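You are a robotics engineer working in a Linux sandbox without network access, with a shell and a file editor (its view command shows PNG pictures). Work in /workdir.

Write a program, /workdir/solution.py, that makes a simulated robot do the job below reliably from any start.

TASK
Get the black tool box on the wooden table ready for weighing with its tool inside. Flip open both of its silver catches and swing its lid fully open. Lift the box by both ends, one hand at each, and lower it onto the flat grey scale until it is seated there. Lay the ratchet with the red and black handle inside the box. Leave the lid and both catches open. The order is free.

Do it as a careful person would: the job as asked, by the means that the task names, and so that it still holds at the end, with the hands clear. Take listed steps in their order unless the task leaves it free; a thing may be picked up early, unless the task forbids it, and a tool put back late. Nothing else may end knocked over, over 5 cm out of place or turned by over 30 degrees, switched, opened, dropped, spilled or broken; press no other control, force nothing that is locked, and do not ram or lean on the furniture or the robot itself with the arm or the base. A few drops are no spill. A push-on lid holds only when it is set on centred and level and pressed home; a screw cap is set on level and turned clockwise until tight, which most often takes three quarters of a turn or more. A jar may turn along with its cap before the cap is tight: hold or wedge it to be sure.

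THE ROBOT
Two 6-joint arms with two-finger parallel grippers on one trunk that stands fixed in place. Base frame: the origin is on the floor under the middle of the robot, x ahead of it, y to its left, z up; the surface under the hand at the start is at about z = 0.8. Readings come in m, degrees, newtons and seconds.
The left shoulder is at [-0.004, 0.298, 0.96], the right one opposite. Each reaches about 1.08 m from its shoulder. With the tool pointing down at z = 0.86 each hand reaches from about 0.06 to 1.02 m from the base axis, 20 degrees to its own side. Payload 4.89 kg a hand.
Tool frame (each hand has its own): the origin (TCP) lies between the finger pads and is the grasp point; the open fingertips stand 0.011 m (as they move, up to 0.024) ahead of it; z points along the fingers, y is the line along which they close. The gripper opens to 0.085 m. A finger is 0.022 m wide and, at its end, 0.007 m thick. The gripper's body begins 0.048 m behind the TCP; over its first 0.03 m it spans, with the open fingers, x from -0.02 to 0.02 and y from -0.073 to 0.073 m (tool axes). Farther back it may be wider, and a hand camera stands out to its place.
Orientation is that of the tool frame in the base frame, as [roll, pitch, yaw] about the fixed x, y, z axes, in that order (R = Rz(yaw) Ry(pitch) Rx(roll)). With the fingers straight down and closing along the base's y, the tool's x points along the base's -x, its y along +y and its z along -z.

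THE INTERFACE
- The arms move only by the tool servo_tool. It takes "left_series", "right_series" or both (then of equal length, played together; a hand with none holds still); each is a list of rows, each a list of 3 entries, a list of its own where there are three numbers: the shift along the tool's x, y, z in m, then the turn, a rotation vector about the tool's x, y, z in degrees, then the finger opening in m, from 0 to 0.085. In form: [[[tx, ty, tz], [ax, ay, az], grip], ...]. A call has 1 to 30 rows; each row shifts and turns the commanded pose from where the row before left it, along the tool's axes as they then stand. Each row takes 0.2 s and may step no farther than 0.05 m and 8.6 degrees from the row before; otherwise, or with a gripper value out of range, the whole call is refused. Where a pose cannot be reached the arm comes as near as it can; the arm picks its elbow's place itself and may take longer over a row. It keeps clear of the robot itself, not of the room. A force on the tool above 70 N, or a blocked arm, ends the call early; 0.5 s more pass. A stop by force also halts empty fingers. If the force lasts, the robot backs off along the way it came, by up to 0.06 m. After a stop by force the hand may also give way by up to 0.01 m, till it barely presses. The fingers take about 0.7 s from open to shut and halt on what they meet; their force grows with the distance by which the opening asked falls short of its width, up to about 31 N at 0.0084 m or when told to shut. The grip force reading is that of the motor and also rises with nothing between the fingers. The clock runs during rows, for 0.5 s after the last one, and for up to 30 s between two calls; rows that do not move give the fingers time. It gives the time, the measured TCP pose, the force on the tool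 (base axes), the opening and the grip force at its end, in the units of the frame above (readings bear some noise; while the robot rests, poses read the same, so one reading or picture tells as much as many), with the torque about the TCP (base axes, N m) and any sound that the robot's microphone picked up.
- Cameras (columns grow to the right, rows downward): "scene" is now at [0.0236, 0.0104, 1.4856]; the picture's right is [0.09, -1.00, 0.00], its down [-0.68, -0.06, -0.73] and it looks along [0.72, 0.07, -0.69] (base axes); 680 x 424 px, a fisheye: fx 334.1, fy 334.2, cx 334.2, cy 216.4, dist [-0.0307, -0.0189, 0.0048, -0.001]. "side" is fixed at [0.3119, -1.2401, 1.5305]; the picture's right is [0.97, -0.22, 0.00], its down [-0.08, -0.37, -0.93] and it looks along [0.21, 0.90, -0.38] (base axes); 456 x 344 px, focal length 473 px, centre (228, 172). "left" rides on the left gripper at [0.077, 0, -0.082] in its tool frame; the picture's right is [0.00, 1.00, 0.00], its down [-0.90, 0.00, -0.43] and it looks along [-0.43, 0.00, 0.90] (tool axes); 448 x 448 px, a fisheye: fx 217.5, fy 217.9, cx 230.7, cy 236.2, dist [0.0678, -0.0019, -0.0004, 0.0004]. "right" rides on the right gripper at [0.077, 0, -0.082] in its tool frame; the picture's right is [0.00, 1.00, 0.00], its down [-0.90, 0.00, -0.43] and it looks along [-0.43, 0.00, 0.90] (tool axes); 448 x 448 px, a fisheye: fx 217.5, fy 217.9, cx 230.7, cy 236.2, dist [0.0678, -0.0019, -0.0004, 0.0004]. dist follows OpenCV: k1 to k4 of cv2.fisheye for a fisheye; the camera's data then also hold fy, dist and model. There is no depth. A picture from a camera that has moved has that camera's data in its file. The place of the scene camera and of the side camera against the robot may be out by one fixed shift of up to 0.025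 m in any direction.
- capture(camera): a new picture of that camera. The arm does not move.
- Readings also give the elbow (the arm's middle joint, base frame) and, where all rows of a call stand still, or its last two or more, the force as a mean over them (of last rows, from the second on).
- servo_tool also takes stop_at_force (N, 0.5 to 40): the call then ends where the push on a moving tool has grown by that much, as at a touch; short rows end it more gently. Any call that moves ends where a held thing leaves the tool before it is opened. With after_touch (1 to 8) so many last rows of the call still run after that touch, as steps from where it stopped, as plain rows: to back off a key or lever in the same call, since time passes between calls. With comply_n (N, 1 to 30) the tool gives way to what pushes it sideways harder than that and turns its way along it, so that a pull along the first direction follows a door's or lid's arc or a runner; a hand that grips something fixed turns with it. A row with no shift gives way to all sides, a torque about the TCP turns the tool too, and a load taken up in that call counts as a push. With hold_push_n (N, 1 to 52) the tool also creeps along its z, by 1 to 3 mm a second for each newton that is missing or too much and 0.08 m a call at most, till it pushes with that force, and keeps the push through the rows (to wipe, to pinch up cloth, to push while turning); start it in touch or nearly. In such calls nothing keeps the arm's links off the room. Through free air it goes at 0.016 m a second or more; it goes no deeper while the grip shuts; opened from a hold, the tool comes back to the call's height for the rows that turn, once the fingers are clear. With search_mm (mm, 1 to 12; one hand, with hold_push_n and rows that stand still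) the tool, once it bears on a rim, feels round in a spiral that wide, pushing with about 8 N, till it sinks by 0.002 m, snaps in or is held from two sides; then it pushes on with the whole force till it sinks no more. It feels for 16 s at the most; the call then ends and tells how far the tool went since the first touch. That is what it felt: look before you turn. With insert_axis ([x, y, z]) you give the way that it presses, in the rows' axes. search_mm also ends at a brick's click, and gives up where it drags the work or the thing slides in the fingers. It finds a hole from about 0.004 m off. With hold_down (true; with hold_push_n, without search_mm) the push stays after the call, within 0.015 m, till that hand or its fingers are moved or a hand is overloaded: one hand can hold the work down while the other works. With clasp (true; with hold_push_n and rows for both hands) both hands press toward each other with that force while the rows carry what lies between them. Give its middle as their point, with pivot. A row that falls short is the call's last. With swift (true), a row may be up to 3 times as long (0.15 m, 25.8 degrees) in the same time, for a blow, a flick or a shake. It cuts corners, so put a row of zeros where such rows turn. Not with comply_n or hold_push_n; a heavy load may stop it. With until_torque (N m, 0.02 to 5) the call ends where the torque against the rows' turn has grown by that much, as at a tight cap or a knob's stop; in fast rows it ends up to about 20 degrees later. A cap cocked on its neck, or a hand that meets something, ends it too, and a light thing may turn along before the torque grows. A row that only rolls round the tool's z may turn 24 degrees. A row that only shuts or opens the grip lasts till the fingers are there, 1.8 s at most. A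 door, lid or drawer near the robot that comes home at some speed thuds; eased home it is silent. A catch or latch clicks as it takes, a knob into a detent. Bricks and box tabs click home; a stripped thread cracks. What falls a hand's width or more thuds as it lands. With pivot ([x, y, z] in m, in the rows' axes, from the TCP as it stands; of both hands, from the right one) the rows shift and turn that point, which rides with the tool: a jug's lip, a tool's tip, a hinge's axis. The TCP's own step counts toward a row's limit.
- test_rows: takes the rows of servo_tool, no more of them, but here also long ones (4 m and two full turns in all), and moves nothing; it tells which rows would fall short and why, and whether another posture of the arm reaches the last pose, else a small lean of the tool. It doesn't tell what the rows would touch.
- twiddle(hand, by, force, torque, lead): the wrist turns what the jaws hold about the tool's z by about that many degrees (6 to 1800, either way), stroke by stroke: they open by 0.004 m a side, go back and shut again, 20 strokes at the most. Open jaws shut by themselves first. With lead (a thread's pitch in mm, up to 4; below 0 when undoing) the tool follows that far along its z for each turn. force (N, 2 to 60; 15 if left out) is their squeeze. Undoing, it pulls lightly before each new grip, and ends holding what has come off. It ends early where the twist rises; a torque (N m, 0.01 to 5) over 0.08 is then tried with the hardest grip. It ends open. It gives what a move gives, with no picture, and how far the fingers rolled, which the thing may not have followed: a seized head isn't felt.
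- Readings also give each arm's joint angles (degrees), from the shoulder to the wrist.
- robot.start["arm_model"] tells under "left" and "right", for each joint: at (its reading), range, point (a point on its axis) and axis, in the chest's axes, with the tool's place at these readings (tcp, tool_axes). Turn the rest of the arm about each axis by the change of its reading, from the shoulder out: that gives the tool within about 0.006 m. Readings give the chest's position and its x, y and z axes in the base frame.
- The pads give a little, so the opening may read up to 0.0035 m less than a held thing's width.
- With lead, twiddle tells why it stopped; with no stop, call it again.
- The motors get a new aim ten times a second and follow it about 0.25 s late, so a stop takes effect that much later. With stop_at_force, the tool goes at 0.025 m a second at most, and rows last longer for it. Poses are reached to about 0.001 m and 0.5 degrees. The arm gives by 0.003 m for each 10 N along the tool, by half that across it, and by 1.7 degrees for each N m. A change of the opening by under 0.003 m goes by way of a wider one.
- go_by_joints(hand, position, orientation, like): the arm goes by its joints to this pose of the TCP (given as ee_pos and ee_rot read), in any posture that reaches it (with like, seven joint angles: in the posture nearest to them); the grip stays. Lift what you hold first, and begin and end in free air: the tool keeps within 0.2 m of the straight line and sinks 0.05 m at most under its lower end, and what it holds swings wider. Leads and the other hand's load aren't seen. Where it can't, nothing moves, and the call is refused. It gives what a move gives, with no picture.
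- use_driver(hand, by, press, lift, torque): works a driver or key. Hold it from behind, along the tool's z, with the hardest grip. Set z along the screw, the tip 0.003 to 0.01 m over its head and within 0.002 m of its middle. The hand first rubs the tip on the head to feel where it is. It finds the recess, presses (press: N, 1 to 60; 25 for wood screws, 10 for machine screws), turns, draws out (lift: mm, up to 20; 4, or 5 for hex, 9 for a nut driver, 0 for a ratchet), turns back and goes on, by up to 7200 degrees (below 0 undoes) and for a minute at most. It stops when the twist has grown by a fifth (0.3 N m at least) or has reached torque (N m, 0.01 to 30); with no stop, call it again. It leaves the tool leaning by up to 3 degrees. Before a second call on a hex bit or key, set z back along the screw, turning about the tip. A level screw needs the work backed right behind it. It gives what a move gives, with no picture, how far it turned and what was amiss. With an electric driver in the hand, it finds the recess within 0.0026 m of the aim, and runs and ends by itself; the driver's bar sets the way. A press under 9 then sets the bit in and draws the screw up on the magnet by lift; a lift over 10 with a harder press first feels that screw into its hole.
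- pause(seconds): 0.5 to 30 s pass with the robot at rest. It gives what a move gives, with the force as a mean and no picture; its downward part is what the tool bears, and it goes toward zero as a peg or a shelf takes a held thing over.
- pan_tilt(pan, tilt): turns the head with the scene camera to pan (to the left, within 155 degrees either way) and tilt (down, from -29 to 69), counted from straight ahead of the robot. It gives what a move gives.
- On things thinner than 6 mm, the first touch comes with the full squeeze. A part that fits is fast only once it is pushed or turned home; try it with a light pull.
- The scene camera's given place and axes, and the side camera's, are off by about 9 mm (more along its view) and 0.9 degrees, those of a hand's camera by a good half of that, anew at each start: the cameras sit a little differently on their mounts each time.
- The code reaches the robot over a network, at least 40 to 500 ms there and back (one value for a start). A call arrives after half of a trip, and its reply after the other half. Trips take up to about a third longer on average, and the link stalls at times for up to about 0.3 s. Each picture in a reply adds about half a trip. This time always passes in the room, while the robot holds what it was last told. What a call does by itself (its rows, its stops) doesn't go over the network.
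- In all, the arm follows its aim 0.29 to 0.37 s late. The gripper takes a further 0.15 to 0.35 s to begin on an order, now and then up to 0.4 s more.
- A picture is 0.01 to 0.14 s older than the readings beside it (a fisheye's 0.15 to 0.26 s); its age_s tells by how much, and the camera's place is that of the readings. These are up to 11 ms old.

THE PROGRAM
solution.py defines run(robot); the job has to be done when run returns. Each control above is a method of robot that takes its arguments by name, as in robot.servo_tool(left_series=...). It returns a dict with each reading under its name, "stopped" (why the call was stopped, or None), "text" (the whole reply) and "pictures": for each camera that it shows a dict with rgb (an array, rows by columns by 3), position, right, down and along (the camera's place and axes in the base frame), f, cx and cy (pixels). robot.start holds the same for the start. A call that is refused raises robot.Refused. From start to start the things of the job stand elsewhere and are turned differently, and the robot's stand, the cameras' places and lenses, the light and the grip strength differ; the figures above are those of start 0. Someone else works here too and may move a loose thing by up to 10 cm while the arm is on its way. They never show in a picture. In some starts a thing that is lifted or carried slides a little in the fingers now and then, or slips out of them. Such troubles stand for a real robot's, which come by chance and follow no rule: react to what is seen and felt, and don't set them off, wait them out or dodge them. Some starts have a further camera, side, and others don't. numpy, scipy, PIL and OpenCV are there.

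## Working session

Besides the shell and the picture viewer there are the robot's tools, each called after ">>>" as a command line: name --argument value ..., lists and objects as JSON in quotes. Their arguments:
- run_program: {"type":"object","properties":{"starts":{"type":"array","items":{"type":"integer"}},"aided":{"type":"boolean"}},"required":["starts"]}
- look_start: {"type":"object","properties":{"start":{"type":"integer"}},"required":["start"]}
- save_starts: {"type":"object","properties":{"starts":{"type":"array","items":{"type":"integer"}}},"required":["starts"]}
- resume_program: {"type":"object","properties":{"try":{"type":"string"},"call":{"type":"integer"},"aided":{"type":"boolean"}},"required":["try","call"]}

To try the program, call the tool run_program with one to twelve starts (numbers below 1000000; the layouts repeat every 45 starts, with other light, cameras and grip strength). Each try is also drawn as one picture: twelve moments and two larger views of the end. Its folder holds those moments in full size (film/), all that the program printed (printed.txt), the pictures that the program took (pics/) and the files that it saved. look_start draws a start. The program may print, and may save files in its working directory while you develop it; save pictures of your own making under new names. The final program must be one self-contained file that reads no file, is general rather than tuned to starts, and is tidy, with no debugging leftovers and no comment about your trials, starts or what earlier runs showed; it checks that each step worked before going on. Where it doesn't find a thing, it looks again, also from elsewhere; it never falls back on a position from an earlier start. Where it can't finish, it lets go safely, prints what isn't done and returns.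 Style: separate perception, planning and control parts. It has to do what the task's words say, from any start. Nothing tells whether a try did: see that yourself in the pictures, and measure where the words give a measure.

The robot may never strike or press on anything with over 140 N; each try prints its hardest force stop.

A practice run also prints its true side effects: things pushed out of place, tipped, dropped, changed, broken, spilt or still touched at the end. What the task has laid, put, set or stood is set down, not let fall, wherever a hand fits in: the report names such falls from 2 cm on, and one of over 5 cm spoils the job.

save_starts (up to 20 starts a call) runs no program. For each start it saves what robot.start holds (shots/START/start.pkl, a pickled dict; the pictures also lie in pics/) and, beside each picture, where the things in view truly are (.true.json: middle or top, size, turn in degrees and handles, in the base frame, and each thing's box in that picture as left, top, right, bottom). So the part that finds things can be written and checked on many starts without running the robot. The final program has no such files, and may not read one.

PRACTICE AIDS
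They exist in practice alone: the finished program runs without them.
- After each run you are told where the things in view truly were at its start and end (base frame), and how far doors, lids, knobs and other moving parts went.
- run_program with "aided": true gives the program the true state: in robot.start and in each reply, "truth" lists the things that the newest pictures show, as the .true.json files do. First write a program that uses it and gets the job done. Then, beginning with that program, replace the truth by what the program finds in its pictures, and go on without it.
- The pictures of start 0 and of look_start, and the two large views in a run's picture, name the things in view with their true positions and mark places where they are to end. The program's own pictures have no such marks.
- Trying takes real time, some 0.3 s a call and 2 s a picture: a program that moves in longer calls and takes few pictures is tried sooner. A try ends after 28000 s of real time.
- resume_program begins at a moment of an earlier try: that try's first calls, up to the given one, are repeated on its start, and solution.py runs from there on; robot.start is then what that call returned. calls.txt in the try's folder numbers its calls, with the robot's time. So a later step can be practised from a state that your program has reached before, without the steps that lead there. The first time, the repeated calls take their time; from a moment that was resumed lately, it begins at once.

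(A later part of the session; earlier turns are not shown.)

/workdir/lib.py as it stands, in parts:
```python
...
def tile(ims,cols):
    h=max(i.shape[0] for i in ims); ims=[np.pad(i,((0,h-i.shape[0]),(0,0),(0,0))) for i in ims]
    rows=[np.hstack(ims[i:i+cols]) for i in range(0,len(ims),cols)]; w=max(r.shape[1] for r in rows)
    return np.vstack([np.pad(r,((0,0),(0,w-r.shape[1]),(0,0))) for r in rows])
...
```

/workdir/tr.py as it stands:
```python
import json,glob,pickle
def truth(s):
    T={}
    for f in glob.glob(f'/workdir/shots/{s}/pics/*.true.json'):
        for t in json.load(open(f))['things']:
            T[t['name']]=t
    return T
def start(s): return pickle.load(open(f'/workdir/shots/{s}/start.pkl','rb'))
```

>>> run_program --starts '[96,97,98,99,100,101,102,103,104,105,106,107]'

```text
start 96: the program ran to its end; ended at 230 s after 96 calls; force stops 0; side effects: none; picture: runs/024_start96/film.png
truly, at the start (base frame, m): left tool box catch middle [0.529, 0.35, 0.918], turned to 0.0 degrees (shut 0.0, open 80.0); right tool box catch middle [0.51, 0.094, 0.918], turned to 0.0 degrees (shut 0.0, open 80.0); tool box lid middle [0.626, 0.214, 0.952], turned to -0.0 degrees (shut 0.0, open 105.0); tool box middle [0.63, 0.214, 0.86], turned -4.0 degrees; parts scale middle [0.33, 0.174, 0.809], turned -163.0 degrees; ratchet middle [0.493, -0.175, 0.816], turned 150.0 degrees
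truly, at the end (base frame, m): left tool box catch middle [0.337, 0.352, 0.905], turned to 80.0 degrees (shut 0.0, open 80.0); right tool box catch middle [0.162, 0.112, 0.905], turned to 80.0 degrees (shut 0.0, open 80.0); tool box lid middle [0.467, 0.073, 1.033], turned to 105.0 degrees (shut 0.0, open 105.0); tool box middle [0.339, 0.166, 0.878], turned -36.0 degrees; parts scale middle [0.33, 0.174, 0.809], turned -163.0 degrees; ratchet middle [0.32, 0.139, 0.838], turned 53.0 degrees; inside of the tool box top [0.339, 0.166, 0.821], turned -36.0 degrees; parts scale tare button middle [0.253, 0.24, 0.819], slid to -0.0 (shut 0.0, open 0.002)
truly, parts that move: left tool box catch turns from 0 (shut) to 80 (open) degrees: 0 at the start, 0 to 80 on the way, 80 at the end; right tool box catch turns from 0 (shut) to 80 (open) degrees: 0 at the start, 0 to 80 on the way, 80 at the end; tool box lid turns from 0 (shut) to 105 (open) degrees: -0 at the start, -0 to 105 on the way, 105 at the end; parts scale tare button slides from 0 (shut) to 2 (open) mm: -0 at the start, -0 to -0 on the way, -0 at the end
The open box stands on the scale with the ratchet in it.

start 97: the program ran to its end; ended at 323 s after 124 calls; force stops 0; side effects: none; picture: runs/024_start97/film.png
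truly, at the start (base frame, m): left tool box catch middle [0.667, 0.239, 0.918], turned to 0.0 degrees (shut 0.0, open 80.0); right tool box catch middle [0.696, -0.016, 0.918], turned to 0.0 degrees (shut 0.0, open 80.0); tool box lid middle [0.788, 0.124, 0.952], turned to -0.0 degrees (shut 0.0, open 105.0); tool box middle [0.792, 0.124, 0.86], turned 6.0 degrees; parts scale middle [0.485, 0.414, 0.809], turned 4.0 degrees; ratchet middle [0.548, 0.09, 0.816], turned 125.0 degrees
truly, at the end (base frame, m): left tool box catch middle [0.588, 0.58, 0.905], turned to 80.0 degrees (shut 0.0, open 80.0); right tool box catch middle [0.306, 0.488, 0.905], turned to 80.0 degrees (shut 0.0, open 80.0); tool box lid middle [0.531, 0.278, 1.033], turned to 105.0 degrees (shut 0.0, open 105.0); tool box middle [0.481, 0.429, 0.878], turned -72.0 degrees; parts scale middle [0.484, 0.414, 0.809], turned 5.0 degrees; ratchet middle [0.447, 0.417, 0.838], turned 18.0 degrees; inside of the tool box top [0.481, 0.429, 0.821], turned -72.0 degrees
truly, parts that move: left tool box catch turns from 0 (shut) to 80 (open) degrees: 0 at the start, 0 to 80 on the way, 80 at the end; right tool box catch turns from 0 (shut) to 80 (open) degrees: 0 at the start, 0 to 80 on the way, 80 at the end; tool box lid turns from 0 (shut) to 105 (open) degrees: -0 at the start, -0 to 105 on the way, 105 at the end; parts scale tare button slides from 0 (shut) to 2 (open) mm: -0 at the start, -0 to -0 on the way, -0 at the end
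The open box stands on the scale with the ratchet in it.

start 98: the program ran to its end; ended at 398 s after 173 calls; force stops 0; side effects: none; picture: runs/024_start98/film.png
truly, at the start (base frame, m): left tool box catch middle [0.79, -0.272, 0.918], turned to 0.0 degrees (shut 0.0, open 80.0); right tool box catch middle [1.046, -0.295, 0.918], turned to 0.0 degrees (shut 0.0, open 80.0); tool box lid middle [0.928, -0.177, 0.952], turned to -0.0 degrees (shut 0.0, open 105.0); tool box middle [0.928, -0.173, 0.86], turned 85.0 degrees; parts scale middle [0.967, 0.176, 0.809], turned -47.0 degrees; ratchet middle [0.643, 0.281, 0.816], turned 103.0 degrees
truly, at the end (base frame, m): left tool box catch middle [0.841, 0.321, 0.906], turned to 80.0 degrees (shut 0.0, open 80.0); right tool box catch middle [0.862, 0.025, 0.906], turned to 80.0 degrees (shut 0.0, open 80.0); tool box lid middle [1.121, 0.192, 1.033], turned to 105.0 degrees (shut 0.0, open 105.0); tool box middle [0.962, 0.181, 0.878], turned 4.0 degrees; parts scale middle [0.967, 0.176, 0.809], turned -47.0 degrees; ratchet middle [0.643, 0.281, 0.816], turned 103.0 degrees; inside of the tool box top [0.962, 0.181, 0.822], turned 4.0 degrees
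truly, parts that move: left tool box catch turns from 0 (shut) to 80 (open) degrees: 0 at the start, 0 to 80 on the way, 80 at the end; right tool box catch turns from 0 (shut) to 80 (open) degrees: 0 at the start, 0 to 80 on the way, 80 at the end; tool box lid turns from 0 (shut) to 105 (open) degrees: -0 at the start, -0 to 105 on the way, 105 at the end; parts scale tare button slides from 0 (shut) to 2 (open) mm: -0 at the start, -0 to -0 on the way, -0 at the end
Setback: the ratchet is not where it was.
Setback: the ratchet is not where it was.
Setback: the ratchet is not where it was.
Setback: the ratchet is not where it was.
Setback: the ratchet is not where it was.
Setback: the ratchet is not where it was.
Setback: the ratchet is not where it was.
Setback: the ratchet is not where it was.
Setback: the ratchet is not where it was.
Setback: the ratchet is not where it was.
Setback: the ratchet is not where it was.
Setback: the ratchet is not where it was.
Not done: the ratchet in the box.

start 99: the program ran to its end; ended at 616 s after 188 calls; force stops 0; side effects: none; picture: runs/024_start99/film.png
truly, at the start (base frame, m): left tool box catch middle [1.03, 0.074, 0.918], turned to 0.0 degrees (shut 0.0, open 80.0); right tool box catch middle [0.952, 0.319, 0.918], turned to 0.0 degrees (shut 0.0, open 80.0); tool box lid middle [0.889, 0.164, 0.952], turned to -0.0 degrees (shut 0.0, open 105.0); tool box middle [0.885, 0.163, 0.86], turned -162.0 degrees; parts scale middle [0.598, 0.118, 0.809], turned -89.0 degrees; ratchet middle [0.379, -0.325, 0.816], turned 179.0 degrees
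truly, at the end (base frame, m): left tool box catch middle [0.508, -0.066, 0.887], turned to 80.0 degrees (shut 0.0, open 80.0); right tool box catch middle [0.43, 0.22, 0.887], turned to 80.0 degrees (shut 0.0, open 80.0); tool box lid middle [0.209, 0.006, 1.015], turned to 105.0 degrees (shut 0.0, open 105.0); tool box middle [0.362, 0.048, 0.86], turned -165.0 degrees; parts scale middle [0.598, 0.118, 0.809], turned -89.0 degrees; ratchet middle [0.379, -0.325, 0.816], turned 179.0 degrees; inside of the tool box top [0.362, 0.048, 0.803], turned -165.0 degrees
truly, parts that move: left tool box catch turns from 0 (shut) to 80 (open) degrees: 0 at the start, 0 to 80 on the way, 80 at the end; right tool box catch turns from 0 (shut) to 80 (open) degrees: 0 at the start, 0 to 80 on the way, 80 at the end; tool box lid turns from 0 (shut) to 105 (open) degrees: -0 at the start, -0 to 105 on the way, 105 at the end; parts scale tare button slides from 0 (shut) to 2 (open) mm: -0 at the start, -0 to -0 on the way, -0 at the end
Setback: the ratchet is not where it was.
Setback: the ratchet is not where it was.
Setback: the ratchet is not where it was.
Setback: the ratchet is not where it was.
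Setback: the ratchet is not where it was.
Setback: the ratchet is not where it was.
Setback: the ratchet is not where it was.
Setback: the ratchet is not where it was.
Setback: the ratchet is not where it was.
Setback: the ratchet is not where it was.
Setback: the ratchet is not where it was.
Setback: the ratchet is not where it was.
Not done: the ratchet in the box, the box on the scale.

start 100: the program ran to its end; ended at 330 s after 132 calls; force stops 0; side effects: none; picture: runs/024_start100/film.png
truly, at the start (base frame, m): left tool box catch middle [0.777, 0.023, 0.918], turned to 0.0 degrees (shut 0.0, open 80.0); right tool box catch middle [0.764, 0.279, 0.918], turned to 0.0 degrees (shut 0.0, open 80.0); tool box lid middle [0.664, 0.145, 0.952], turned to -0.0 degrees (shut 0.0, open 105.0); tool box middle [0.66, 0.145, 0.86], turned -177.0 degrees; parts scale middle [0.307, 0.071, 0.809], turned -140.0 degrees; ratchet middle [0.346, -0.166, 0.816], turned 137.0 degrees
truly, at the end (base frame, m): left tool box catch middle [0.391, -0.102, 0.905], turned to 80.0 degrees (shut 0.0, open 80.0); right tool box catch middle [0.457, 0.187, 0.905], turned to 80.0 degrees (shut 0.0, open 80.0); tool box lid middle [0.161, 0.102, 1.033], turned to 105.0 degrees (shut 0.0, open 105.0); tool box middle [0.316, 0.067, 0.878], turned 167.0 degrees; parts scale middle [0.307, 0.071, 0.809], turned -140.0 degrees; ratchet middle [0.324, 0.1, 0.838], turned -103.0 degrees; inside of the tool box top [0.316, 0.067, 0.821], turned 167.0 degrees
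truly, parts that move: left tool box catch turns from 0 (shut) to 80 (open) degrees: 0 at the start, 0 to 80 on the way, 80 at the end; right tool box catch turns from 0 (shut) to 80 (open) degrees: 0 at the start, 0 to 80 on the way, 80 at the end; tool box lid turns from 0 (shut) to 105 (open) degrees: -0 at the start, -0 to 105 on the way, 105 at the end; parts scale tare button slides from 0 (shut) to 2 (open) mm: -0 at the start, -0 to -0 on the way, -0 at the end
The open box stands on the scale with the ratchet in it.

start 101: the program ran to its end; ended at 345 s after 131 calls; force stops 0; side effects: none; picture: runs/024_start101/film.png
truly, at the start (base frame, m): left tool box catch middle [0.937, 0.352, 0.918], turned to 0.0 degrees (shut 0.0, open 80.0); right tool box catch middle [0.68, 0.353, 0.918], turned to 0.0 degrees (shut 0.0, open 80.0); tool box lid middle [0.808, 0.246, 0.952], turned to -0.0 degrees (shut 0.0, open 105.0); tool box middle [0.808, 0.242, 0.86], turned -90.0 degrees; parts scale middle [0.428, 0.192, 0.809], turned 52.0 degrees; ratchet middle [0.705, -0.27, 0.816], turned 105.0 degrees
truly, at the end (base frame, m): left tool box catch middle [0.325, 0.351, 0.905], turned to 80.0 degrees (shut 0.0, open 80.0); right tool box catch middle [0.292, 0.057, 0.905], turned to 80.0 degrees (shut 0.0, open 80.0); tool box lid middle [0.576, 0.174, 1.033], turned to 105.0 degrees (shut 0.0, open 105.0); tool box middle [0.418, 0.192, 0.878], turned -6.0 degrees; parts scale middle [0.428, 0.192, 0.809], turned 53.0 degrees; ratchet middle [0.418, 0.169, 0.838], turned -96.0 degrees; inside of the tool box top [0.418, 0.192, 0.821], turned -6.0 degrees
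truly, parts that move: left tool box catch turns from 0 (shut) to 80 (open) degrees: 0 at the start, 0 to 80 on the way, 80 at the end; right tool box catch turns from 0 (shut) to 80 (open) degrees: 0 at the start, 0 to 80 on the way, 80 at the end; tool box lid turns from 0 (shut) to 105 (open) degrees: -0 at the start, -0 to 105 on the way, 105 at the end; parts scale tare button slides from 0 (shut) to 2 (open) mm: -0 at the start, -0 to -0 on the way, -0 at the end
Setback: a move was stopped: stopped in row 9 (left hand): the force on the tool changed by as much as was asked; the commanded pose now lies on the row's line, as far along as the tool got.
The open box stands on the scale with the ratchet in it.

start 102: the program ran to its end; ended at 277 s after 101 calls; force stops 0; side effects: none; picture: runs/024_start102/film.png
truly, at the start (base frame, m): left tool box catch middle [0.573, -0.041, 0.918], turned to 0.0 degrees (shut 0.0, open 80.0); right tool box catch middle [0.545, -0.297, 0.918], turned to 0.0 degrees (shut 0.0, open 80.0); tool box lid middle [0.665, -0.181, 0.952], turned to -0.0 degrees (shut 0.0, open 105.0); tool box middle [0.669, -0.181, 0.86], turned -6.0 degrees; parts scale middle [0.34, -0.182, 0.809], turned -138.0 degrees; ratchet middle [0.368, -0.37, 0.816], turned -177.0 degrees
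truly, at the end (base frame, m): left tool box catch middle [0.265, -0.02, 0.905], turned to 80.0 degrees (shut 0.0, open 80.0); right tool box catch middle [0.215, -0.313, 0.905], turned to 80.0 degrees (shut 0.0, open 80.0); tool box lid middle [0.506, -0.212, 1.033], turned to 105.0 degrees (shut 0.0, open 105.0); tool box middle [0.349, -0.185, 0.878], turned -10.0 degrees; parts scale middle [0.34, -0.182, 0.809], turned -138.0 degrees; ratchet middle [0.345, -0.221, 0.838], turned 80.0 degrees; inside of the tool box top [0.349, -0.185, 0.821], turned -10.0 degrees
truly, parts that move: left tool box catch turns from 0 (shut) to 80 (open) degrees: 0 at the start, 0 to 80 on the way, 80 at the end; right tool box catch turns from 0 (shut) to 80 (open) degrees: 0 at the start, 0 to 80 on the way, 80 at the end; tool box lid turns from 0 (shut) to 105 (open) degrees: -0 at the start, -0 to 105 on the way, 105 at the end; parts scale tare button slides from 0 (shut) to 2 (open) mm: -0 at the start, -0 to -0 on the way, -0 at the end
The open box stands on the scale with the ratchet in it.

start 103: the program ran to its end; ended at 380 s after 134 calls; force stops 0; side effects: none; picture: runs/024_start103/film.png
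truly, at the start (base frame, m): left tool box catch middle [0.978, 0.04, 0.918], turned to 0.0 degrees (shut 0.0, open 80.0); right tool box catch middle [0.859, 0.268, 0.918], turned to 0.0 degrees (shut 0.0, open 80.0); tool box lid middle [0.823, 0.105, 0.952], turned to -0.0 degrees (shut 0.0, open 105.0); tool box middle [0.82, 0.103, 0.86], turned -153.0 degrees; parts scale middle [0.399, 0.038, 0.809], turned -154.0 degrees; ratchet middle [0.435, -0.176, 0.816], turned -13.0 degrees
truly, at the end (base frame, m): left tool box catch middle [0.444, -0.151, 0.905], turned to 80.0 degrees (shut 0.0, open 80.0); right tool box catch middle [0.575, 0.115, 0.905], turned to 80.0 degrees (shut 0.0, open 80.0); tool box lid middle [0.268, 0.101, 1.033], turned to 105.0 degrees (shut 0.0, open 105.0); tool box middle [0.41, 0.031, 0.878], turned 154.0 degrees; parts scale middle [0.399, 0.038, 0.809], turned -154.0 degrees; ratchet middle [0.383, -0.024, 0.838], turned 64.0 degrees; inside of the tool box top [0.41, 0.031, 0.821], turned 154.0 degrees
truly, parts that move: left tool box catch turns from 0 (shut) to 80 (open) degrees: 0 at the start, 0 to 80 on the way, 80 at the end; right tool box catch turns from 0 (shut) to 80 (open) degrees: 0 at the start, 0 to 80 on the way, 80 at the end; tool box lid turns from 0 (shut) to 105 (open) degrees: -0 at the start, -0 to 105 on the way, 105 at the end; parts scale tare button slides from 0 (shut) to 2 (open) mm: -0 at the start, -0 to -0 on the way, -0 at the end
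The open box stands on the scale with the ratchet in it.

start 104: the program ran to its end; ended at 430 s after 175 calls; force stops 0; side effects: none; picture: runs/024_start104/film.png
truly, at the start (base frame, m): left tool box catch middle [0.797, 0.247, 0.918], turned to 0.0 degrees (shut 0.0, open 80.0); right tool box catch middle [0.882, 0.004, 0.918], turned to 0.0 degrees (shut 0.0, open 80.0); tool box lid middle [0.94, 0.161, 0.952], turned to -0.0 degrees (shut 0.0, open 105.0); tool box middle [0.944, 0.162, 0.86], turned 19.0 degrees; parts scale middle [0.662, 0.475, 0.809], turned 171.0 degrees; ratchet middle [0.457, 0.053, 0.816], turned -30.0 degrees
truly, at the end (base frame, m): left tool box catch middle [0.706, 0.647, 0.905], turned to 80.0 degrees (shut 0.0, open 80.0); right tool box catch middle [0.49, 0.443, 0.905], turned to 80.0 degrees (shut 0.0, open 80.0); tool box lid middle [0.784, 0.349, 1.033], turned to 105.0 degrees (shut 0.0, open 105.0); tool box middle [0.674, 0.464, 0.878], turned -47.0 degrees; parts scale middle [0.662, 0.475, 0.809], turned 171.0 degrees; ratchet middle [0.652, 0.441, 0.838], turned 43.0 degrees; inside of the tool box top [0.674, 0.464, 0.821], turned -47.0 degrees
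truly, parts that move: left tool box catch turns from 0 (shut) to 80 (open) degrees: 0 at the start, 0 to 80 on the way, 80 at the end; right tool box catch turns from 0 (shut) to 80 (open) degrees: 0 at the start, 0 to 80 on the way, 80 at the end; tool box lid turns from 0 (shut) to 105 (open) degrees: -0 at the start, -0 to 105 on the way, 105 at the end; parts scale tare button slides from 0 (shut) to 2 (open) mm: -0 at the start, -0 to -0 on the way, -0 at the end
Setback: the box is not borne by both hands.
Setback: the box is not borne by both hands.
The open box stands on the scale with the ratchet in it.

start 105: the program ran to its end; ended at 356 s after 136 calls; force stops 0; side effects: none; picture: runs/024_start105/film.png
truly, at the start (base frame, m): left tool box catch middle [1.057, 0.165, 0.918], turned to 0.0 degrees (shut 0.0, open 80.0); right tool box catch middle [1.071, 0.422, 0.918], turned to 0.0 degrees (shut 0.0, open 80.0); tool box lid middle [0.957, 0.3, 0.952], turned to -0.0 degrees (shut 0.0, open 105.0); tool box middle [0.953, 0.3, 0.86], turned 177.0 degrees; parts scale middle [0.639, 0.37, 0.809], turned 65.0 degrees; ratchet middle [0.555, -0.024, 0.816], turned 74.0 degrees
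truly, at the end (base frame, m): left tool box catch middle [0.734, 0.219, 0.905], turned to 80.0 degrees (shut 0.0, open 80.0); right tool box catch middle [0.745, 0.516, 0.905], turned to 80.0 degrees (shut 0.0, open 80.0); tool box lid middle [0.47, 0.377, 1.033], turned to 105.0 degrees (shut 0.0, open 105.0); tool box middle [0.628, 0.372, 0.878], turned 178.0 degrees; parts scale middle [0.639, 0.37, 0.809], turned 65.0 degrees; ratchet middle [0.627, 0.336, 0.838], turned 89.0 degrees; inside of the tool box top [0.628, 0.372, 0.821], turned 178.0 degrees
truly, parts that move: left tool box catch turns from 0 (shut) to 80 (open) degrees: 0 at the start, 0 to 80 on the way, 80 at the end; right tool box catch turns from 0 (shut) to 80 (open) degrees: 0 at the start, 0 to 80 on the way, 80 at the end; tool box lid turns from 0 (shut) to 105 (open) degrees: -0 at the start, -0 to 105 on the way, 105 at the end; parts scale tare button slides from 0 (shut) to 2 (open) mm: -0 at the start, -0 to -0 on the way, -0 at the end
The open box stands on the scale with the ratchet in it.

start 106: the program ran to its end; ended at 409 s after 149 calls; force stops 0; side effects: none; picture: runs/024_start106/film.png
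truly, at the start (base frame, m): left tool box catch middle [0.756, 0.13, 0.918], turned to 0.0 degrees (shut 0.0, open 80.0); right tool box catch middle [0.749, -0.127, 0.918], turned to 0.0 degrees (shut 0.0, open 80.0); tool box lid middle [0.859, -0.001, 0.952], turned to -0.0 degrees (shut 0.0, open 105.0); tool box middle [0.863, -0.001, 0.86], turned -2.0 degrees; parts scale middle [0.581, -0.102, 0.809], turned -108.0 degrees; ratchet middle [0.701, -0.329, 0.816], turned -95.0 degrees
truly, at the end (base frame, m): left tool box catch middle [0.45, 0.019, 0.905], turned to 80.0 degrees (shut 0.0, open 80.0); right tool box catch middle [0.515, -0.27, 0.905], turned to 80.0 degrees (shut 0.0, open 80.0); tool box lid middle [0.746, -0.066, 1.033], turned to 105.0 degrees (shut 0.0, open 105.0); tool box middle [0.591, -0.101, 0.878], turned 13.0 degrees; parts scale middle [0.581, -0.102, 0.809], turned -108.0 degrees; ratchet middle [0.6, -0.095, 0.838], turned -93.0 degrees; inside of the tool box top [0.591, -0.101, 0.821], turned 13.0 degrees
truly, parts that move: left tool box catch turns from 0 (shut) to 80 (open) degrees: 0 at the start, 0 to 80 on the way, 80 at the end; right tool box catch turns from 0 (shut) to 80 (open) degrees: 0 at the start, 0 to 80 on the way, 80 at the end; tool box lid turns from 0 (shut) to 105 (open) degrees: -0 at the start, -0 to 105 on the way, 105 at the end; parts scale tare button slides from 0 (shut) to 2 (open) mm: -0 at the start, -0 to -0 on the way, -0 at the end
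Setback: a move was stopped: stopped in row 1 (right hand): the held thing left the tool; the commanded pose is now the measured one.
Setback: the ratchet is not where it was.
Setback: the box is not borne by both hands.
The open box stands on the scale with the ratchet in it.

start 107: the program ran to its end; ended at 132 s after 46 calls; force stops 0; side effects: none; picture: runs/024_start107/film.png
truly, at the start (base frame, m): left tool box catch middle [0.763, -0.183, 0.918], turned to 0.0 degrees (shut 0.0, open 80.0); right tool box catch middle [1.012, -0.246, 0.918], turned to 0.0 degrees (shut 0.0, open 80.0); tool box lid middle [0.914, -0.111, 0.952], turned to -0.0 degrees (shut 0.0, open 105.0); tool box middle [0.915, -0.107, 0.86], turned 76.0 degrees; parts scale middle [0.934, 0.196, 0.809], turned 16.0 degrees; ratchet middle [0.665, 0.272, 0.816], turned -64.0 degrees
truly, at the end (base frame, m): left tool box catch middle [0.744, -0.178, 0.887], turned to 80.0 degrees (shut 0.0, open 80.0); right tool box catch middle [1.032, -0.251, 0.887], turned to 80.0 degrees (shut 0.0, open 80.0); tool box lid middle [0.954, 0.047, 1.015], turned to 105.0 degrees (shut 0.0, open 105.0); tool box middle [0.915, -0.107, 0.86], turned 76.0 degrees; parts scale middle [0.934, 0.196, 0.809], turned 16.0 degrees; ratchet middle [0.665, 0.272, 0.816], turned -64.0 degrees; inside of the tool box top [0.915, -0.107, 0.803], turned 76.0 degrees
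truly, parts that move: left tool box catch turns from 0 (shut) to 80 (open) degrees: 0 at the start, 0 to 80 on the way, 80 at the end; right tool box catch turns from 0 (shut) to 80 (open) degrees: 0 at the start, 0 to 80 on the way, 80 at the end; tool box lid turns from 0 (shut) to 105 (open) degrees: -0 at the start, -0 to 105 on the way, 105 at the end; parts scale tare button slides from 0 (shut) to 2 (open) mm: -0 at the start, -0 to -0 on the way, -0 at the end
No safe way to go on was found within the arms' reach.
Not done: the ratchet in the box, the box on the scale.
```

View /workdir/runs/024_start98/film.png

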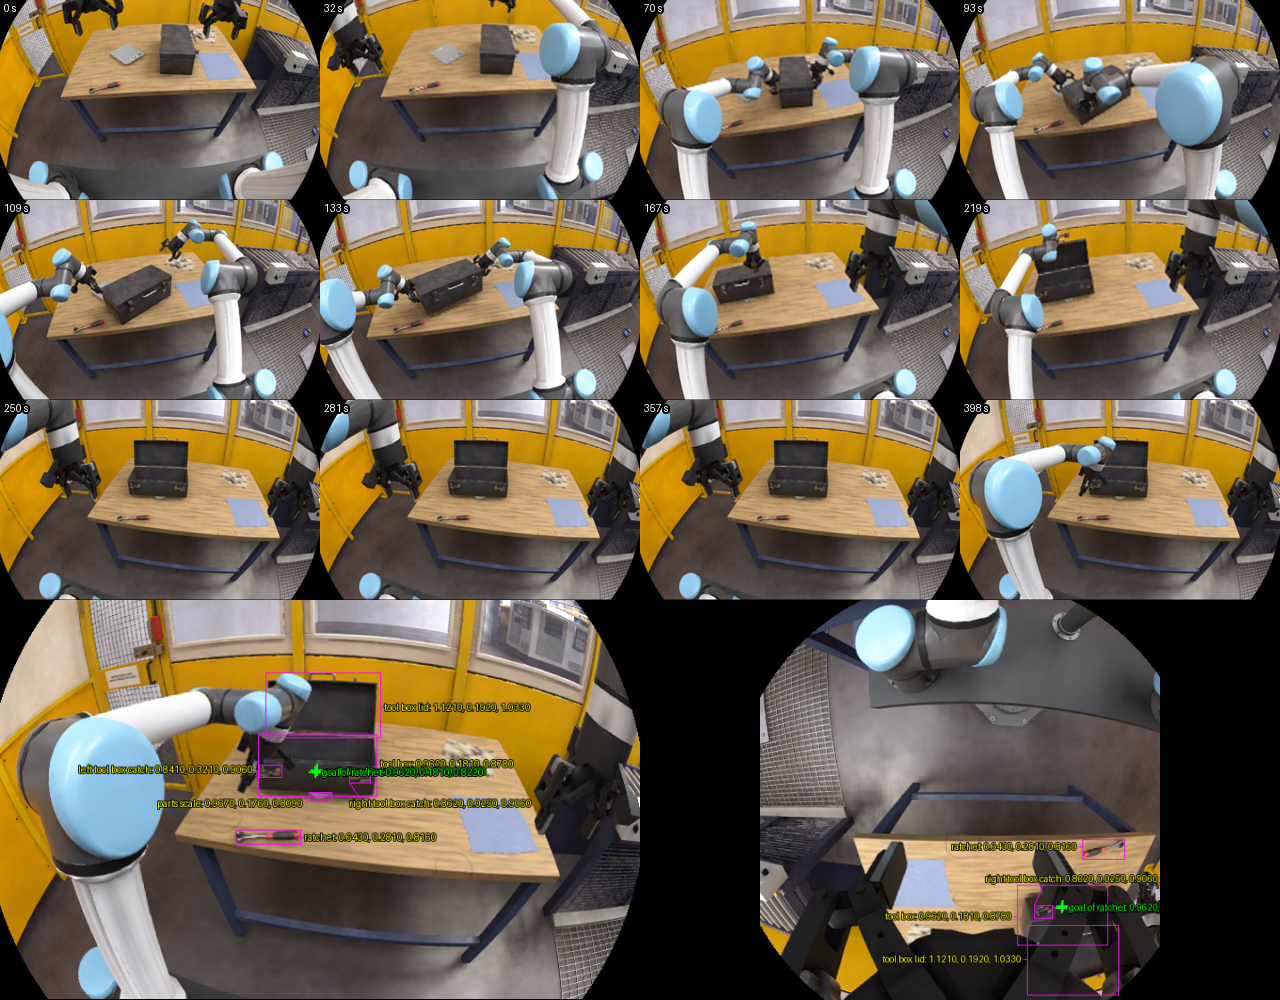

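```bash
cd /workdir && cat dev.py lib.py && ls runs/024_start98 runs/024_start98/pics | head -100 && cut -c1-160 runs/024_start98/calls.txt | tail -50
```

```text
# ---- development trace (not part of the final program)
import time as _time
np.set_printoptions(precision=3, suppress=True, linewidth=220)
_T = {}
_LOG = open("trace.txt", "w")
def _say(*a):
    print(*a, file=_LOG, flush=True)
class _Spy:
    def __init__(s, robot):
        s.r = robot; s.start = robot.start; s.Refused = robot.Refused; s.n = 0; s.note(robot.start); s.clock = 0
    def note(s, r):
        for t in r.get("truth", []) or []: _T[t["name"]] = t
    def __getattr__(s, name):
        def call(**k):
            r = getattr(s.r, name)(**k); s.n += 1; s.note(r); s.clock = r.get("clock", s.clock)
            if name == "servo_tool":
                known = ('mean force', 'clock', '_ee_', 'contact_force', 'wrist_torque', '_width', 'gripper_force', 'joint angles', '_elbow', 'joints allow', 'chest', 'head pan', 'stops so far')
                extra = [l[:110] for l in r['text'].split('\n') if l and not any(q in l for q in known)]
                hs = [h for h in HANDS if h + "_series" in k]
                _say('  #%d t%.0f n%d' % (s.n, r['clock'], len(k[hs[0] + '_series'])), *["%s %s F%s M%s w%.4f" % (h[0], np.array(r[h + '_ee_pos']), np.array(r.get(h + '_mean force', r[h + '_contact_force'])).round(1), np.array(r[h + '_wrist_torque']), r[h + '_width']) for h in hs], extra or '')
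                for l in extra:
                    if 'leant' in l or 'thud' in l or 'blocked' in l: print('!! #%d' % s.n, l)
            elif name == "capture": _say('  #%d pic %s' % (s.n, k['camera']))
            return r
        return call
def _err(frame, name):
    if frame is None: return 'None'
    t = _T.get(name)
    own = '(%.4f %.4f %.1f)' % (*frame[:2, 3], yaw_of(frame))
    if not t or 'yaw' not in t: return own
    return own + ' err(%.1f %.1f %.1f)' % (*(1000 * (frame[:2, 3] - t['centre'][:2])), wrapped(yaw_of(frame) - t['yaw']))
def _wrap(cls, name, show=None):
    f = getattr(cls, name)
    def g(self, *a, **k):
        if show is None: _say('%s.%s' % (cls.__name__, name), *[x for x in a if isinstance(x, str)])
        r = f(self, *a, **k)
        if show is not None: _say('%s.%s ->' % (cls.__name__, name), show(self, r, a))
        return r
    setattr(cls, name, g)
for _n in ('flip_catch', 'open_lid', 'pick', 'lay', 'drag'): _wrap(Skills, _n)
for _n in ('take', 'leave'): _wrap(Porter, _n)
_wrap(Porter, 'lower', lambda s, r, a: str(r - TABLE_Z))
for _n in ('survey', 'open_box', 'put_ratchet_in', 'carry', 'let_go'): _wrap(Job, _n)
for _n in ('search_box', 'follow_box', 'tell_front'): _wrap(Eyes, _n, lambda s, r, a: '%s lid %.0f %s sp%.1f' % (r, s.world.lid, _err(s.world.box, 'tool box'), 1000 * s.tracker.box_spread()))
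_wrap(Eyes, 'search_scale', lambda s, r, a: '%s %s' % (r, _err(s.world.scale, 'parts scale')))
_wrap(Eyes, 'search_ratchet', lambda s, r, a: '%s in=%s %s' % (r, s.world.ratchet_inside, _err(s.world.ratchet, 'ratchet')))
_wrap(Tracker, 'update', lambda s, r, a: '%d %.2f' % r)
_hc = handle_evidence
def handle_evidence(*a):
    r = _hc(*a); _say('   handle %.2f' % r); return r
import pickle as _pickle
_VIEWS = open('views.pkl', 'wb'); _ev = Eyes.views
def _views(self, cameras, bulk, pictures=None):
    woods = dict(self.woods); out = _ev(self, cameras, bulk, pictures)
    _pickle.dump(dict(n=self.robot.n, cams=[(v.camera, v.stated) for v in out], bulk=bulk, woods=woods, state=self.tracker.state, cov=self.tracker.covariance, world={k: v for k, v in vars(self.world).items() if k != 'bare'}, truth=dict(_T)), _VIEWS); _VIEWS.flush()
    return out
Eyes.views = _views
_ps = plan_steps
def plan_steps(planner, world):
    t = _time.time(); steps = _ps(planner, world)
    txt = 'plan: ' + ' '.join(s.kind if s.goal is None else 'carry%s(%.2f,%.2f,%.0f)' % ('S' * int(s.onto_scale), *s.goal[:2, 3], yaw_of(s.goal)) for s in steps) + ' %.0fs' % (_time.time() - t)
    print(txt); _say(txt); return steps
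_init = Setback.__init__
def _noted(self, *a): _say('SETBACK', *a); _init(self, *a)
Setback.__init__ = _noted
def run(robot):
    spy = _Spy(robot); job = Job(spy)
    try: job.run()
    finally: print('calls', spy.n, 'clock', spy.clock); _say('mounts', job.eyes.tracker.state[6:] * np.tile([1000] * 3 + [1] * 3, 3))
import glob,sys,time,pickle,json
exec(''.join(open(f).read() for f in sorted(glob.glob('/workdir/src/p*.py'))))
from tr import truth,start
np.set_printoptions(precision=4,suppress=True,linewidth=200)
def bulk_of(r,arms):
    cs=[];rs=[]
    for h in HANDS:
        c,ra,_=arms[h].spheres(tool_of(r,h),min(r[h+'_width'],0.085)); cs.append(c); rs.append(ra)
    return np.concatenate(cs),np.concatenate(rs)
def tframe(T,n):
    t=T[n]; return flat_pose(t['centre'][0],t['centre'][1],t['yaw'])
def err(a,b,mod=360):
    if a is None: return '      None      '
    d=a[:2,3]-b[:2,3]; return '%5.1f %5.1f %5.1f'%(d[0]*1000,d[1]*1000,(yaw_of(a)-yaw_of(b)+mod/2)%mod-mod/2)
def show_classes(v):
    c=v.classes; im=c[...,WOOD,None]*[60,140,200]+c[...,GREY,None]*[200,200,200]+c[...,DARK,None]*[120,0,0]+c[...,RED,None]*[0,0,255]+c[...,YELLOW,None]*[0,255,255]
    im=im*v.open[...,None]+(1-v.open[...,None])*(0.5*v.rgb[...,::-1]+[0,60,0])
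    return np.clip(im,0,255).astype(np.uint8)
def tile(ims,cols):
    h=max(i.shape[0] for i in ims); ims=[np.pad(i,((0,h-i.shape[0]),(0,0),(0,0))) for i in ims]
    rows=[np.hstack(ims[i:i+cols]) for i in range(0,len(ims),cols)]; w=max(r.shape[1] for r in rows)
    return np.vstack([np.pad(r,((0,0),(0,w-r.shape[1]),(0,0))) for r in rows])
def true_world(s):
    T=truth(s); t=pickle.load(open('/workdir/tables.pkl','rb'))[s]
    t=flat_pose(round(t[0,3]/0.05)*0.05,round(t[1,3]/0.05)*0.05,round(yaw_of(t)/90)*90)
    return World(t,tframe(T,'tool box'),tframe(T,'parts scale'),tframe(T,'ratchet'))
def ls(t):
    z=t[:3,2]; return '%3.0f,%3.0f'%(np.degrees(np.arctan2(z[0],-z[2])),np.degrees(np.arcsin(z[1])))
def cs(c,k=1): return '%s %4.1f %s'%(c.hand[0],c.cost,ls(c.tools[k])) if c.hand else '      --      '
def carry_s(c,w): return '%4.1f L%s R%s turn %4.0f'%(c.cost,ls(c.holds['left'][1]),ls(c.holds['right'][1]),wrapped(yaw_of(c.route[-1])-yaw_of(w.box))) if c.holds else '             --                 '
def why(P,hand,tools,opening,room,top=3,label=None):
    """tools (V,K,4,4): print binding constraint of best ways"""
    arm=P.arms[hand]; ang,sl=arm.joints(tools); re=sl/0.02; e=P.ease(hand,tools,opening,room); tot=np.minimum(re,e).min(1)
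    for v in np.argsort(-tot)[:top]:
        k=np.minimum(re,e)[v].argmin(); msg='reach %.1f@%d ease %.1f@%d'%(re[v].min(),re[v].argmin(),e[v].min(),e[v].argmin())
        k=e[v].argmin(); c,ra,wa=arm.spheres(tools[v,k],opening); best=(9,)
        for i,b in enumerate(room.blocks):
            g=(b.distance(c)-ra-wa)/(2*wa); g[:3]=9; best=min(best,(g.min(),'blk%d'%i,int(g.argmin())))
        for i,b in enumerate(room.riding):
            fr=room.frames if room.frames.ndim==2 else room.frames[k]
            g=(b.placed(fr).distance(c)-ra-wa)/(2*wa); g[:3]=9; best=min(best,(g.min(),'ride%d'%i,int(g.argmin())))
        g=(c[:,2]-0.8-ra-wa)/(2*wa); g[:3]=9; best=min(best,(g.min(),'floor',int(g.argmin())))
        print('   ',hand,v,label[v] if label is not None else '',msg,'%.1f %s sph%d'%best,ang[v,re[v].argmin()].round())
def fake_bare(w):
    def bare(p):
        loc=apply(inverse(w.table),p)
        return on_table(w.table,p,0.0)&~((loc[...,0]>0.33)&(loc[...,1]>-0.42))|(slab((0.11,0.21),(-1,1)).placed(w.box).distance(p)<0)
    return bare
def describe(P,w,steps):
    out=[]
    for st in steps:
        if st.kind=='open':
            c=[P.catch(w,1),P.catch(w,-1)]; w=replace(w,open_catches=frozenset((1,-1))); l=P.lid(w); w=replace(w,lid=LID_OPEN)
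            bar=apply(l.tools[-3],(0,0,0.007))-HINGE; ang=np.degrees(np.arctan2(bar[2],-bar[0]))-5
            out.append('open[%.1f %.1f %.1f@%.0f]'%(c[0].cost,c[1].cost,l.cost,ang))
        elif st.kind=='ratchet':
            c=P.ratchet(w); out.append('rat[%.1f]'%c.cost); w=replace(w,ratchet_inside=True,ratchet=w.box@c.goal)
        else:
            st=replace(st,goal=w.scale@st.goal) if st.onto_scale else st
            c=P.carry(w,st.goal); 
            kind='pinch' if w.lid else 'SLIDE' if c.slides else 'clasp'
            out.append('%s[%.1f %s→%s%.2f,%.2f,%.0f]'%(kind,c.cost,('L%s R%s'%(ls(c.holds['left'][1]),ls(c.holds['right'][1]))).replace(' ','') if c.holds else '','S ' if st.onto_scale else '',*st.goal[:2,3],yaw_of(st.goal)))
            w=replace(w,ratchet=st.goal@inverse(w.box)@w.ratchet if w.ratchet_inside else w.ratchet,box=st.goal)
    return ' '.join(out)
MOUNT=pose((0.077,0,-0.082),np.column_stack([(0,1,0),unit((-0.9,0,-0.43)),unit((-0.43,0,0.9))]))
def view_of(path,opening=0.048,wood=USUAL_WOOD,bulk=None):
    p=json.load(open(path+'.json')); p['rgb']=cv2.imread(path+'.png')[:,:,::-1].copy(); cam=path.split('_')[-1]
    if bulk is None:
        if cam in HANDS:
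            eye=pose(p['position'],np.column_stack([p['right'],p['down'],p['along']])); tool=eye@inverse(MOUNT); h=hand_spheres(opening); bulk=(apply(tool,h[:,:3]),h[:,3])
        else: bulk=(np.zeros((1,3)),np.array([0.01]))
    return View(cam,p,bulk,wood)
def ortho(v,frame,z,xr,yr,res=0.0005,cls=False):
    xs,ys=np.arange(*xr,res),np.arange(*yr,res)[::-1]
    pts=apply(frame,lattice(xs,ys,z)).reshape(len(ys),len(xs),3)
    im=show_classes(v).astype(np.float32) if cls else v.rgb[...,::-1].copy()
    return np.clip(v.sample(im,v.pixels(pts)),0,255).astype(np.uint8)
def top_view(w,title='',boxes=(),px=230):
    im=np.full((int(1.9*px),int(1.85*px),3),255,np.uint8)
    def P(p): p=np.asarray(p); return np.stack([(0.7-p[...,1])*px,(1.7-p[...,0])*px],-1).astype(np.int32)
    def rect(fr,xs,ys,col,fill=False):
        pts=P(apply(fr,np.array([(xs[0],ys[0],0),(xs[1],ys[0],0),(xs[1],ys[1],0),(xs[0],ys[1],0)])))
        cv2.fillPoly(im,[pts],col) if fill else cv2.polylines(im,[pts],True,col,1)
    rect(w.table,(-.65,.65),(-.45,.45),(170,215,240),True); rect(w.table,(-3,3),(.583,.62),(0,200,255),True)
    for x in POSTS: rect(w.table,(x-.05,x+.05),(.56,.62),(0,120,200),True)
    rect(w.scale,(-.085,.085),(-.11,.11),(170,170,170),True); cv2.circle(im,tuple(map(int,P(apply(w.scale,TARE)))),2,(0,0,0),-1)
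    rect(w.box,(-.1,.1),(-.2,.2),(40,40,40),True); rect(w.box,(-.135,-.1),(-.05,.05),(0,160,0),True)
    for b in boxes: rect(b,(-.1,.1),(-.2,.2),(255,0,0)); rect(b,(-.135,-.1),(-.05,.05),(0,160,0))
    rect(w.ratchet,(-.1,0),(-.015,.015),(0,0,220),True); rect(w.ratchet,(0,.1),(-.008,.008),(120,120,120),True)
    for y,col in ((.42,(255,0,0)),(-.42,(0,0,255))):
        c=tuple(map(int,P((0.06,y)))); cv2.circle(im,c,12,col,-1); cv2.circle(im,c,int(0.9*px),col,1); cv2.circle(im,c,int(1.09*px),col,1)
    cv2.putText(im,title,(5,22),0,0.8,(0,0,0),2); return im
def records(d):
    f=open(d+'/views.pkl','rb'); recs=[]
    while True:
        try: recs.append(pickle.load(f))
        except EOFError: return recs
def rec_views(d,rec):
    out=[]; tr=Tracker(); tr.state=rec['state']; tr.covariance=rec['cov']
    for cam,stated in rec['cams']:
        cands=[p for p in sorted(glob.glob(d+'/pics/*_%s.json'%cam)) if np.allclose(json.load(open(p))['position'],stated[:3,3],atol=1e-6) and np.allclose(json.load(open(p))['along'],stated[:3,2],atol=2e-3)]
        if cam=='scene':
            allp=sorted(glob.glob(d+'/pics/*_scene.json')); k=sum(1 for r in records(d) if r['n']<rec['n'] and any(c=='scene' for c,_ in r['cams'])); cands=[allp[k]]
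        v=view_of(cands[0][:-5],wood=rec['woods'][cam],bulk=rec['bulk']); v.eye=tr.eye(v); v.path=cands[0][:-5]; out.append(v)
    return out,tr
runs/024_start98:
calls.txt
film
film.png
pics
printed.txt
solution.py

runs/024_start98/pics:
000_left.json
000_left.png
000_right.json
000_right.png
000_scene.json
000_scene.png
000_side.json
000_side.png
004_left.json
004_left.png
008_left.json
008_left.png
012_right.json
012_right.png
015_right.json
015_right.png
019_scene.json
019_scene.png
020_left.json
020_left.png
021_right.json
021_right.png
025_scene.json
025_scene.png
026_left.json
026_left.png
027_right.json
027_right.png
051_scene.json
051_scene.png
052_left.json
052_left.png
053_right.json
053_right.png
057_scene.json
057_scene.png
058_left.json
058_left.png
059_right.json
059_right.png
071_scene.json
071_scene.png
073_scene.json
073_scene.png
075_scene.json
075_scene.png
077_scene.json
077_scene.png
086_scene.json
086_scene.png
087_left.json
087_left.png
088_right.json
088_right.png
092_left.json
092_left.png
099_left.json
099_left.png
107_left.json
107_left.png
116_left.json
116_left.png
117_scene.json
117_scene.png
119_left.json
119_left.png
122_scene.json
122_scene.png
123_left.json
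123_left.png
124_right.json
124_right.png
126_left.json
126_left.png
130_scene.json
130_scene.png
131_left.json
131_left.png
132_right.json
132_right.png
134_left.json
134_left.png
138_scene.json
138_scene.png
139_left.json
139_left.png
140_right.json
140_right.png
142_left.json
142_left.png
146_scene.json
124 290.2 s capture
125 295.0 s servo_tool
126 296.1 s pan_tilt
127 296.2 s capture
128 296.4 s capture
129 296.6 s capture
130 305.1 s servo_tool
131 305.2 s capture
132 310.1 s servo_tool
133 311.2 s pan_tilt
134 311.3 s capture
135 311.5 s capture
136 311.7 s capture
137 320.5 s servo_tool
138 320.6 s capture
139 325.4 s servo_tool
140 326.5 s pan_tilt
141 326.6 s capture
142 326.8 s capture
143 327.0 s capture
144 335.9 s servo_tool
145 336.0 s capture
146 340.9 s servo_tool
147 342.0 s pan_tilt
148 342.1 s capture
149 342.3 s capture
150 342.5 s capture
151 351.1 s servo_tool
152 351.2 s capture
153 356.1 s servo_tool
154 357.1 s pan_tilt
155 357.3 s capture
156 357.5 s capture
157 357.6 s capture
158 366.7 s servo_tool
159 366.8 s capture
160 371.7 s servo_tool
161 372.8 s pan_tilt
162 372.9 s capture
163 373.1 s capture
164 373.3 s capture
165 382.1 s servo_tool
166 382.2 s capture
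167 387.0 s servo_tool
168 388.1 s pan_tilt
169 388.2 s capture
170 388.4 s capture
171 388.8 s capture
172 397.6 s servo_tool
173 397.8 s capture
```

```bash
cd /workdir && python3 - <<'EOF'
from lib import *
import os
for s in (98,99):
    d=f'runs/024_start{s}/pics/'
    fs=sorted(glob.glob(d+'*.png'))[-4:]
    print(fs)
    cv2.imwrite(f'/tmp/m{s}.png',tile([cv2.imread(f) for f in fs],2))
EOF
```

```text
['runs/024_start98/pics/196_scene.png', 'runs/024_start98/pics/197_left.png', 'runs/024_start98/pics/198_right.png', 'runs/024_start98/pics/200_left.png']
['runs/024_start99/pics/218_left.png', 'runs/024_start99/pics/219_right.png', 'runs/024_start99/pics/221_right.png', 'runs/024_start99/pics/223_right.png']
```

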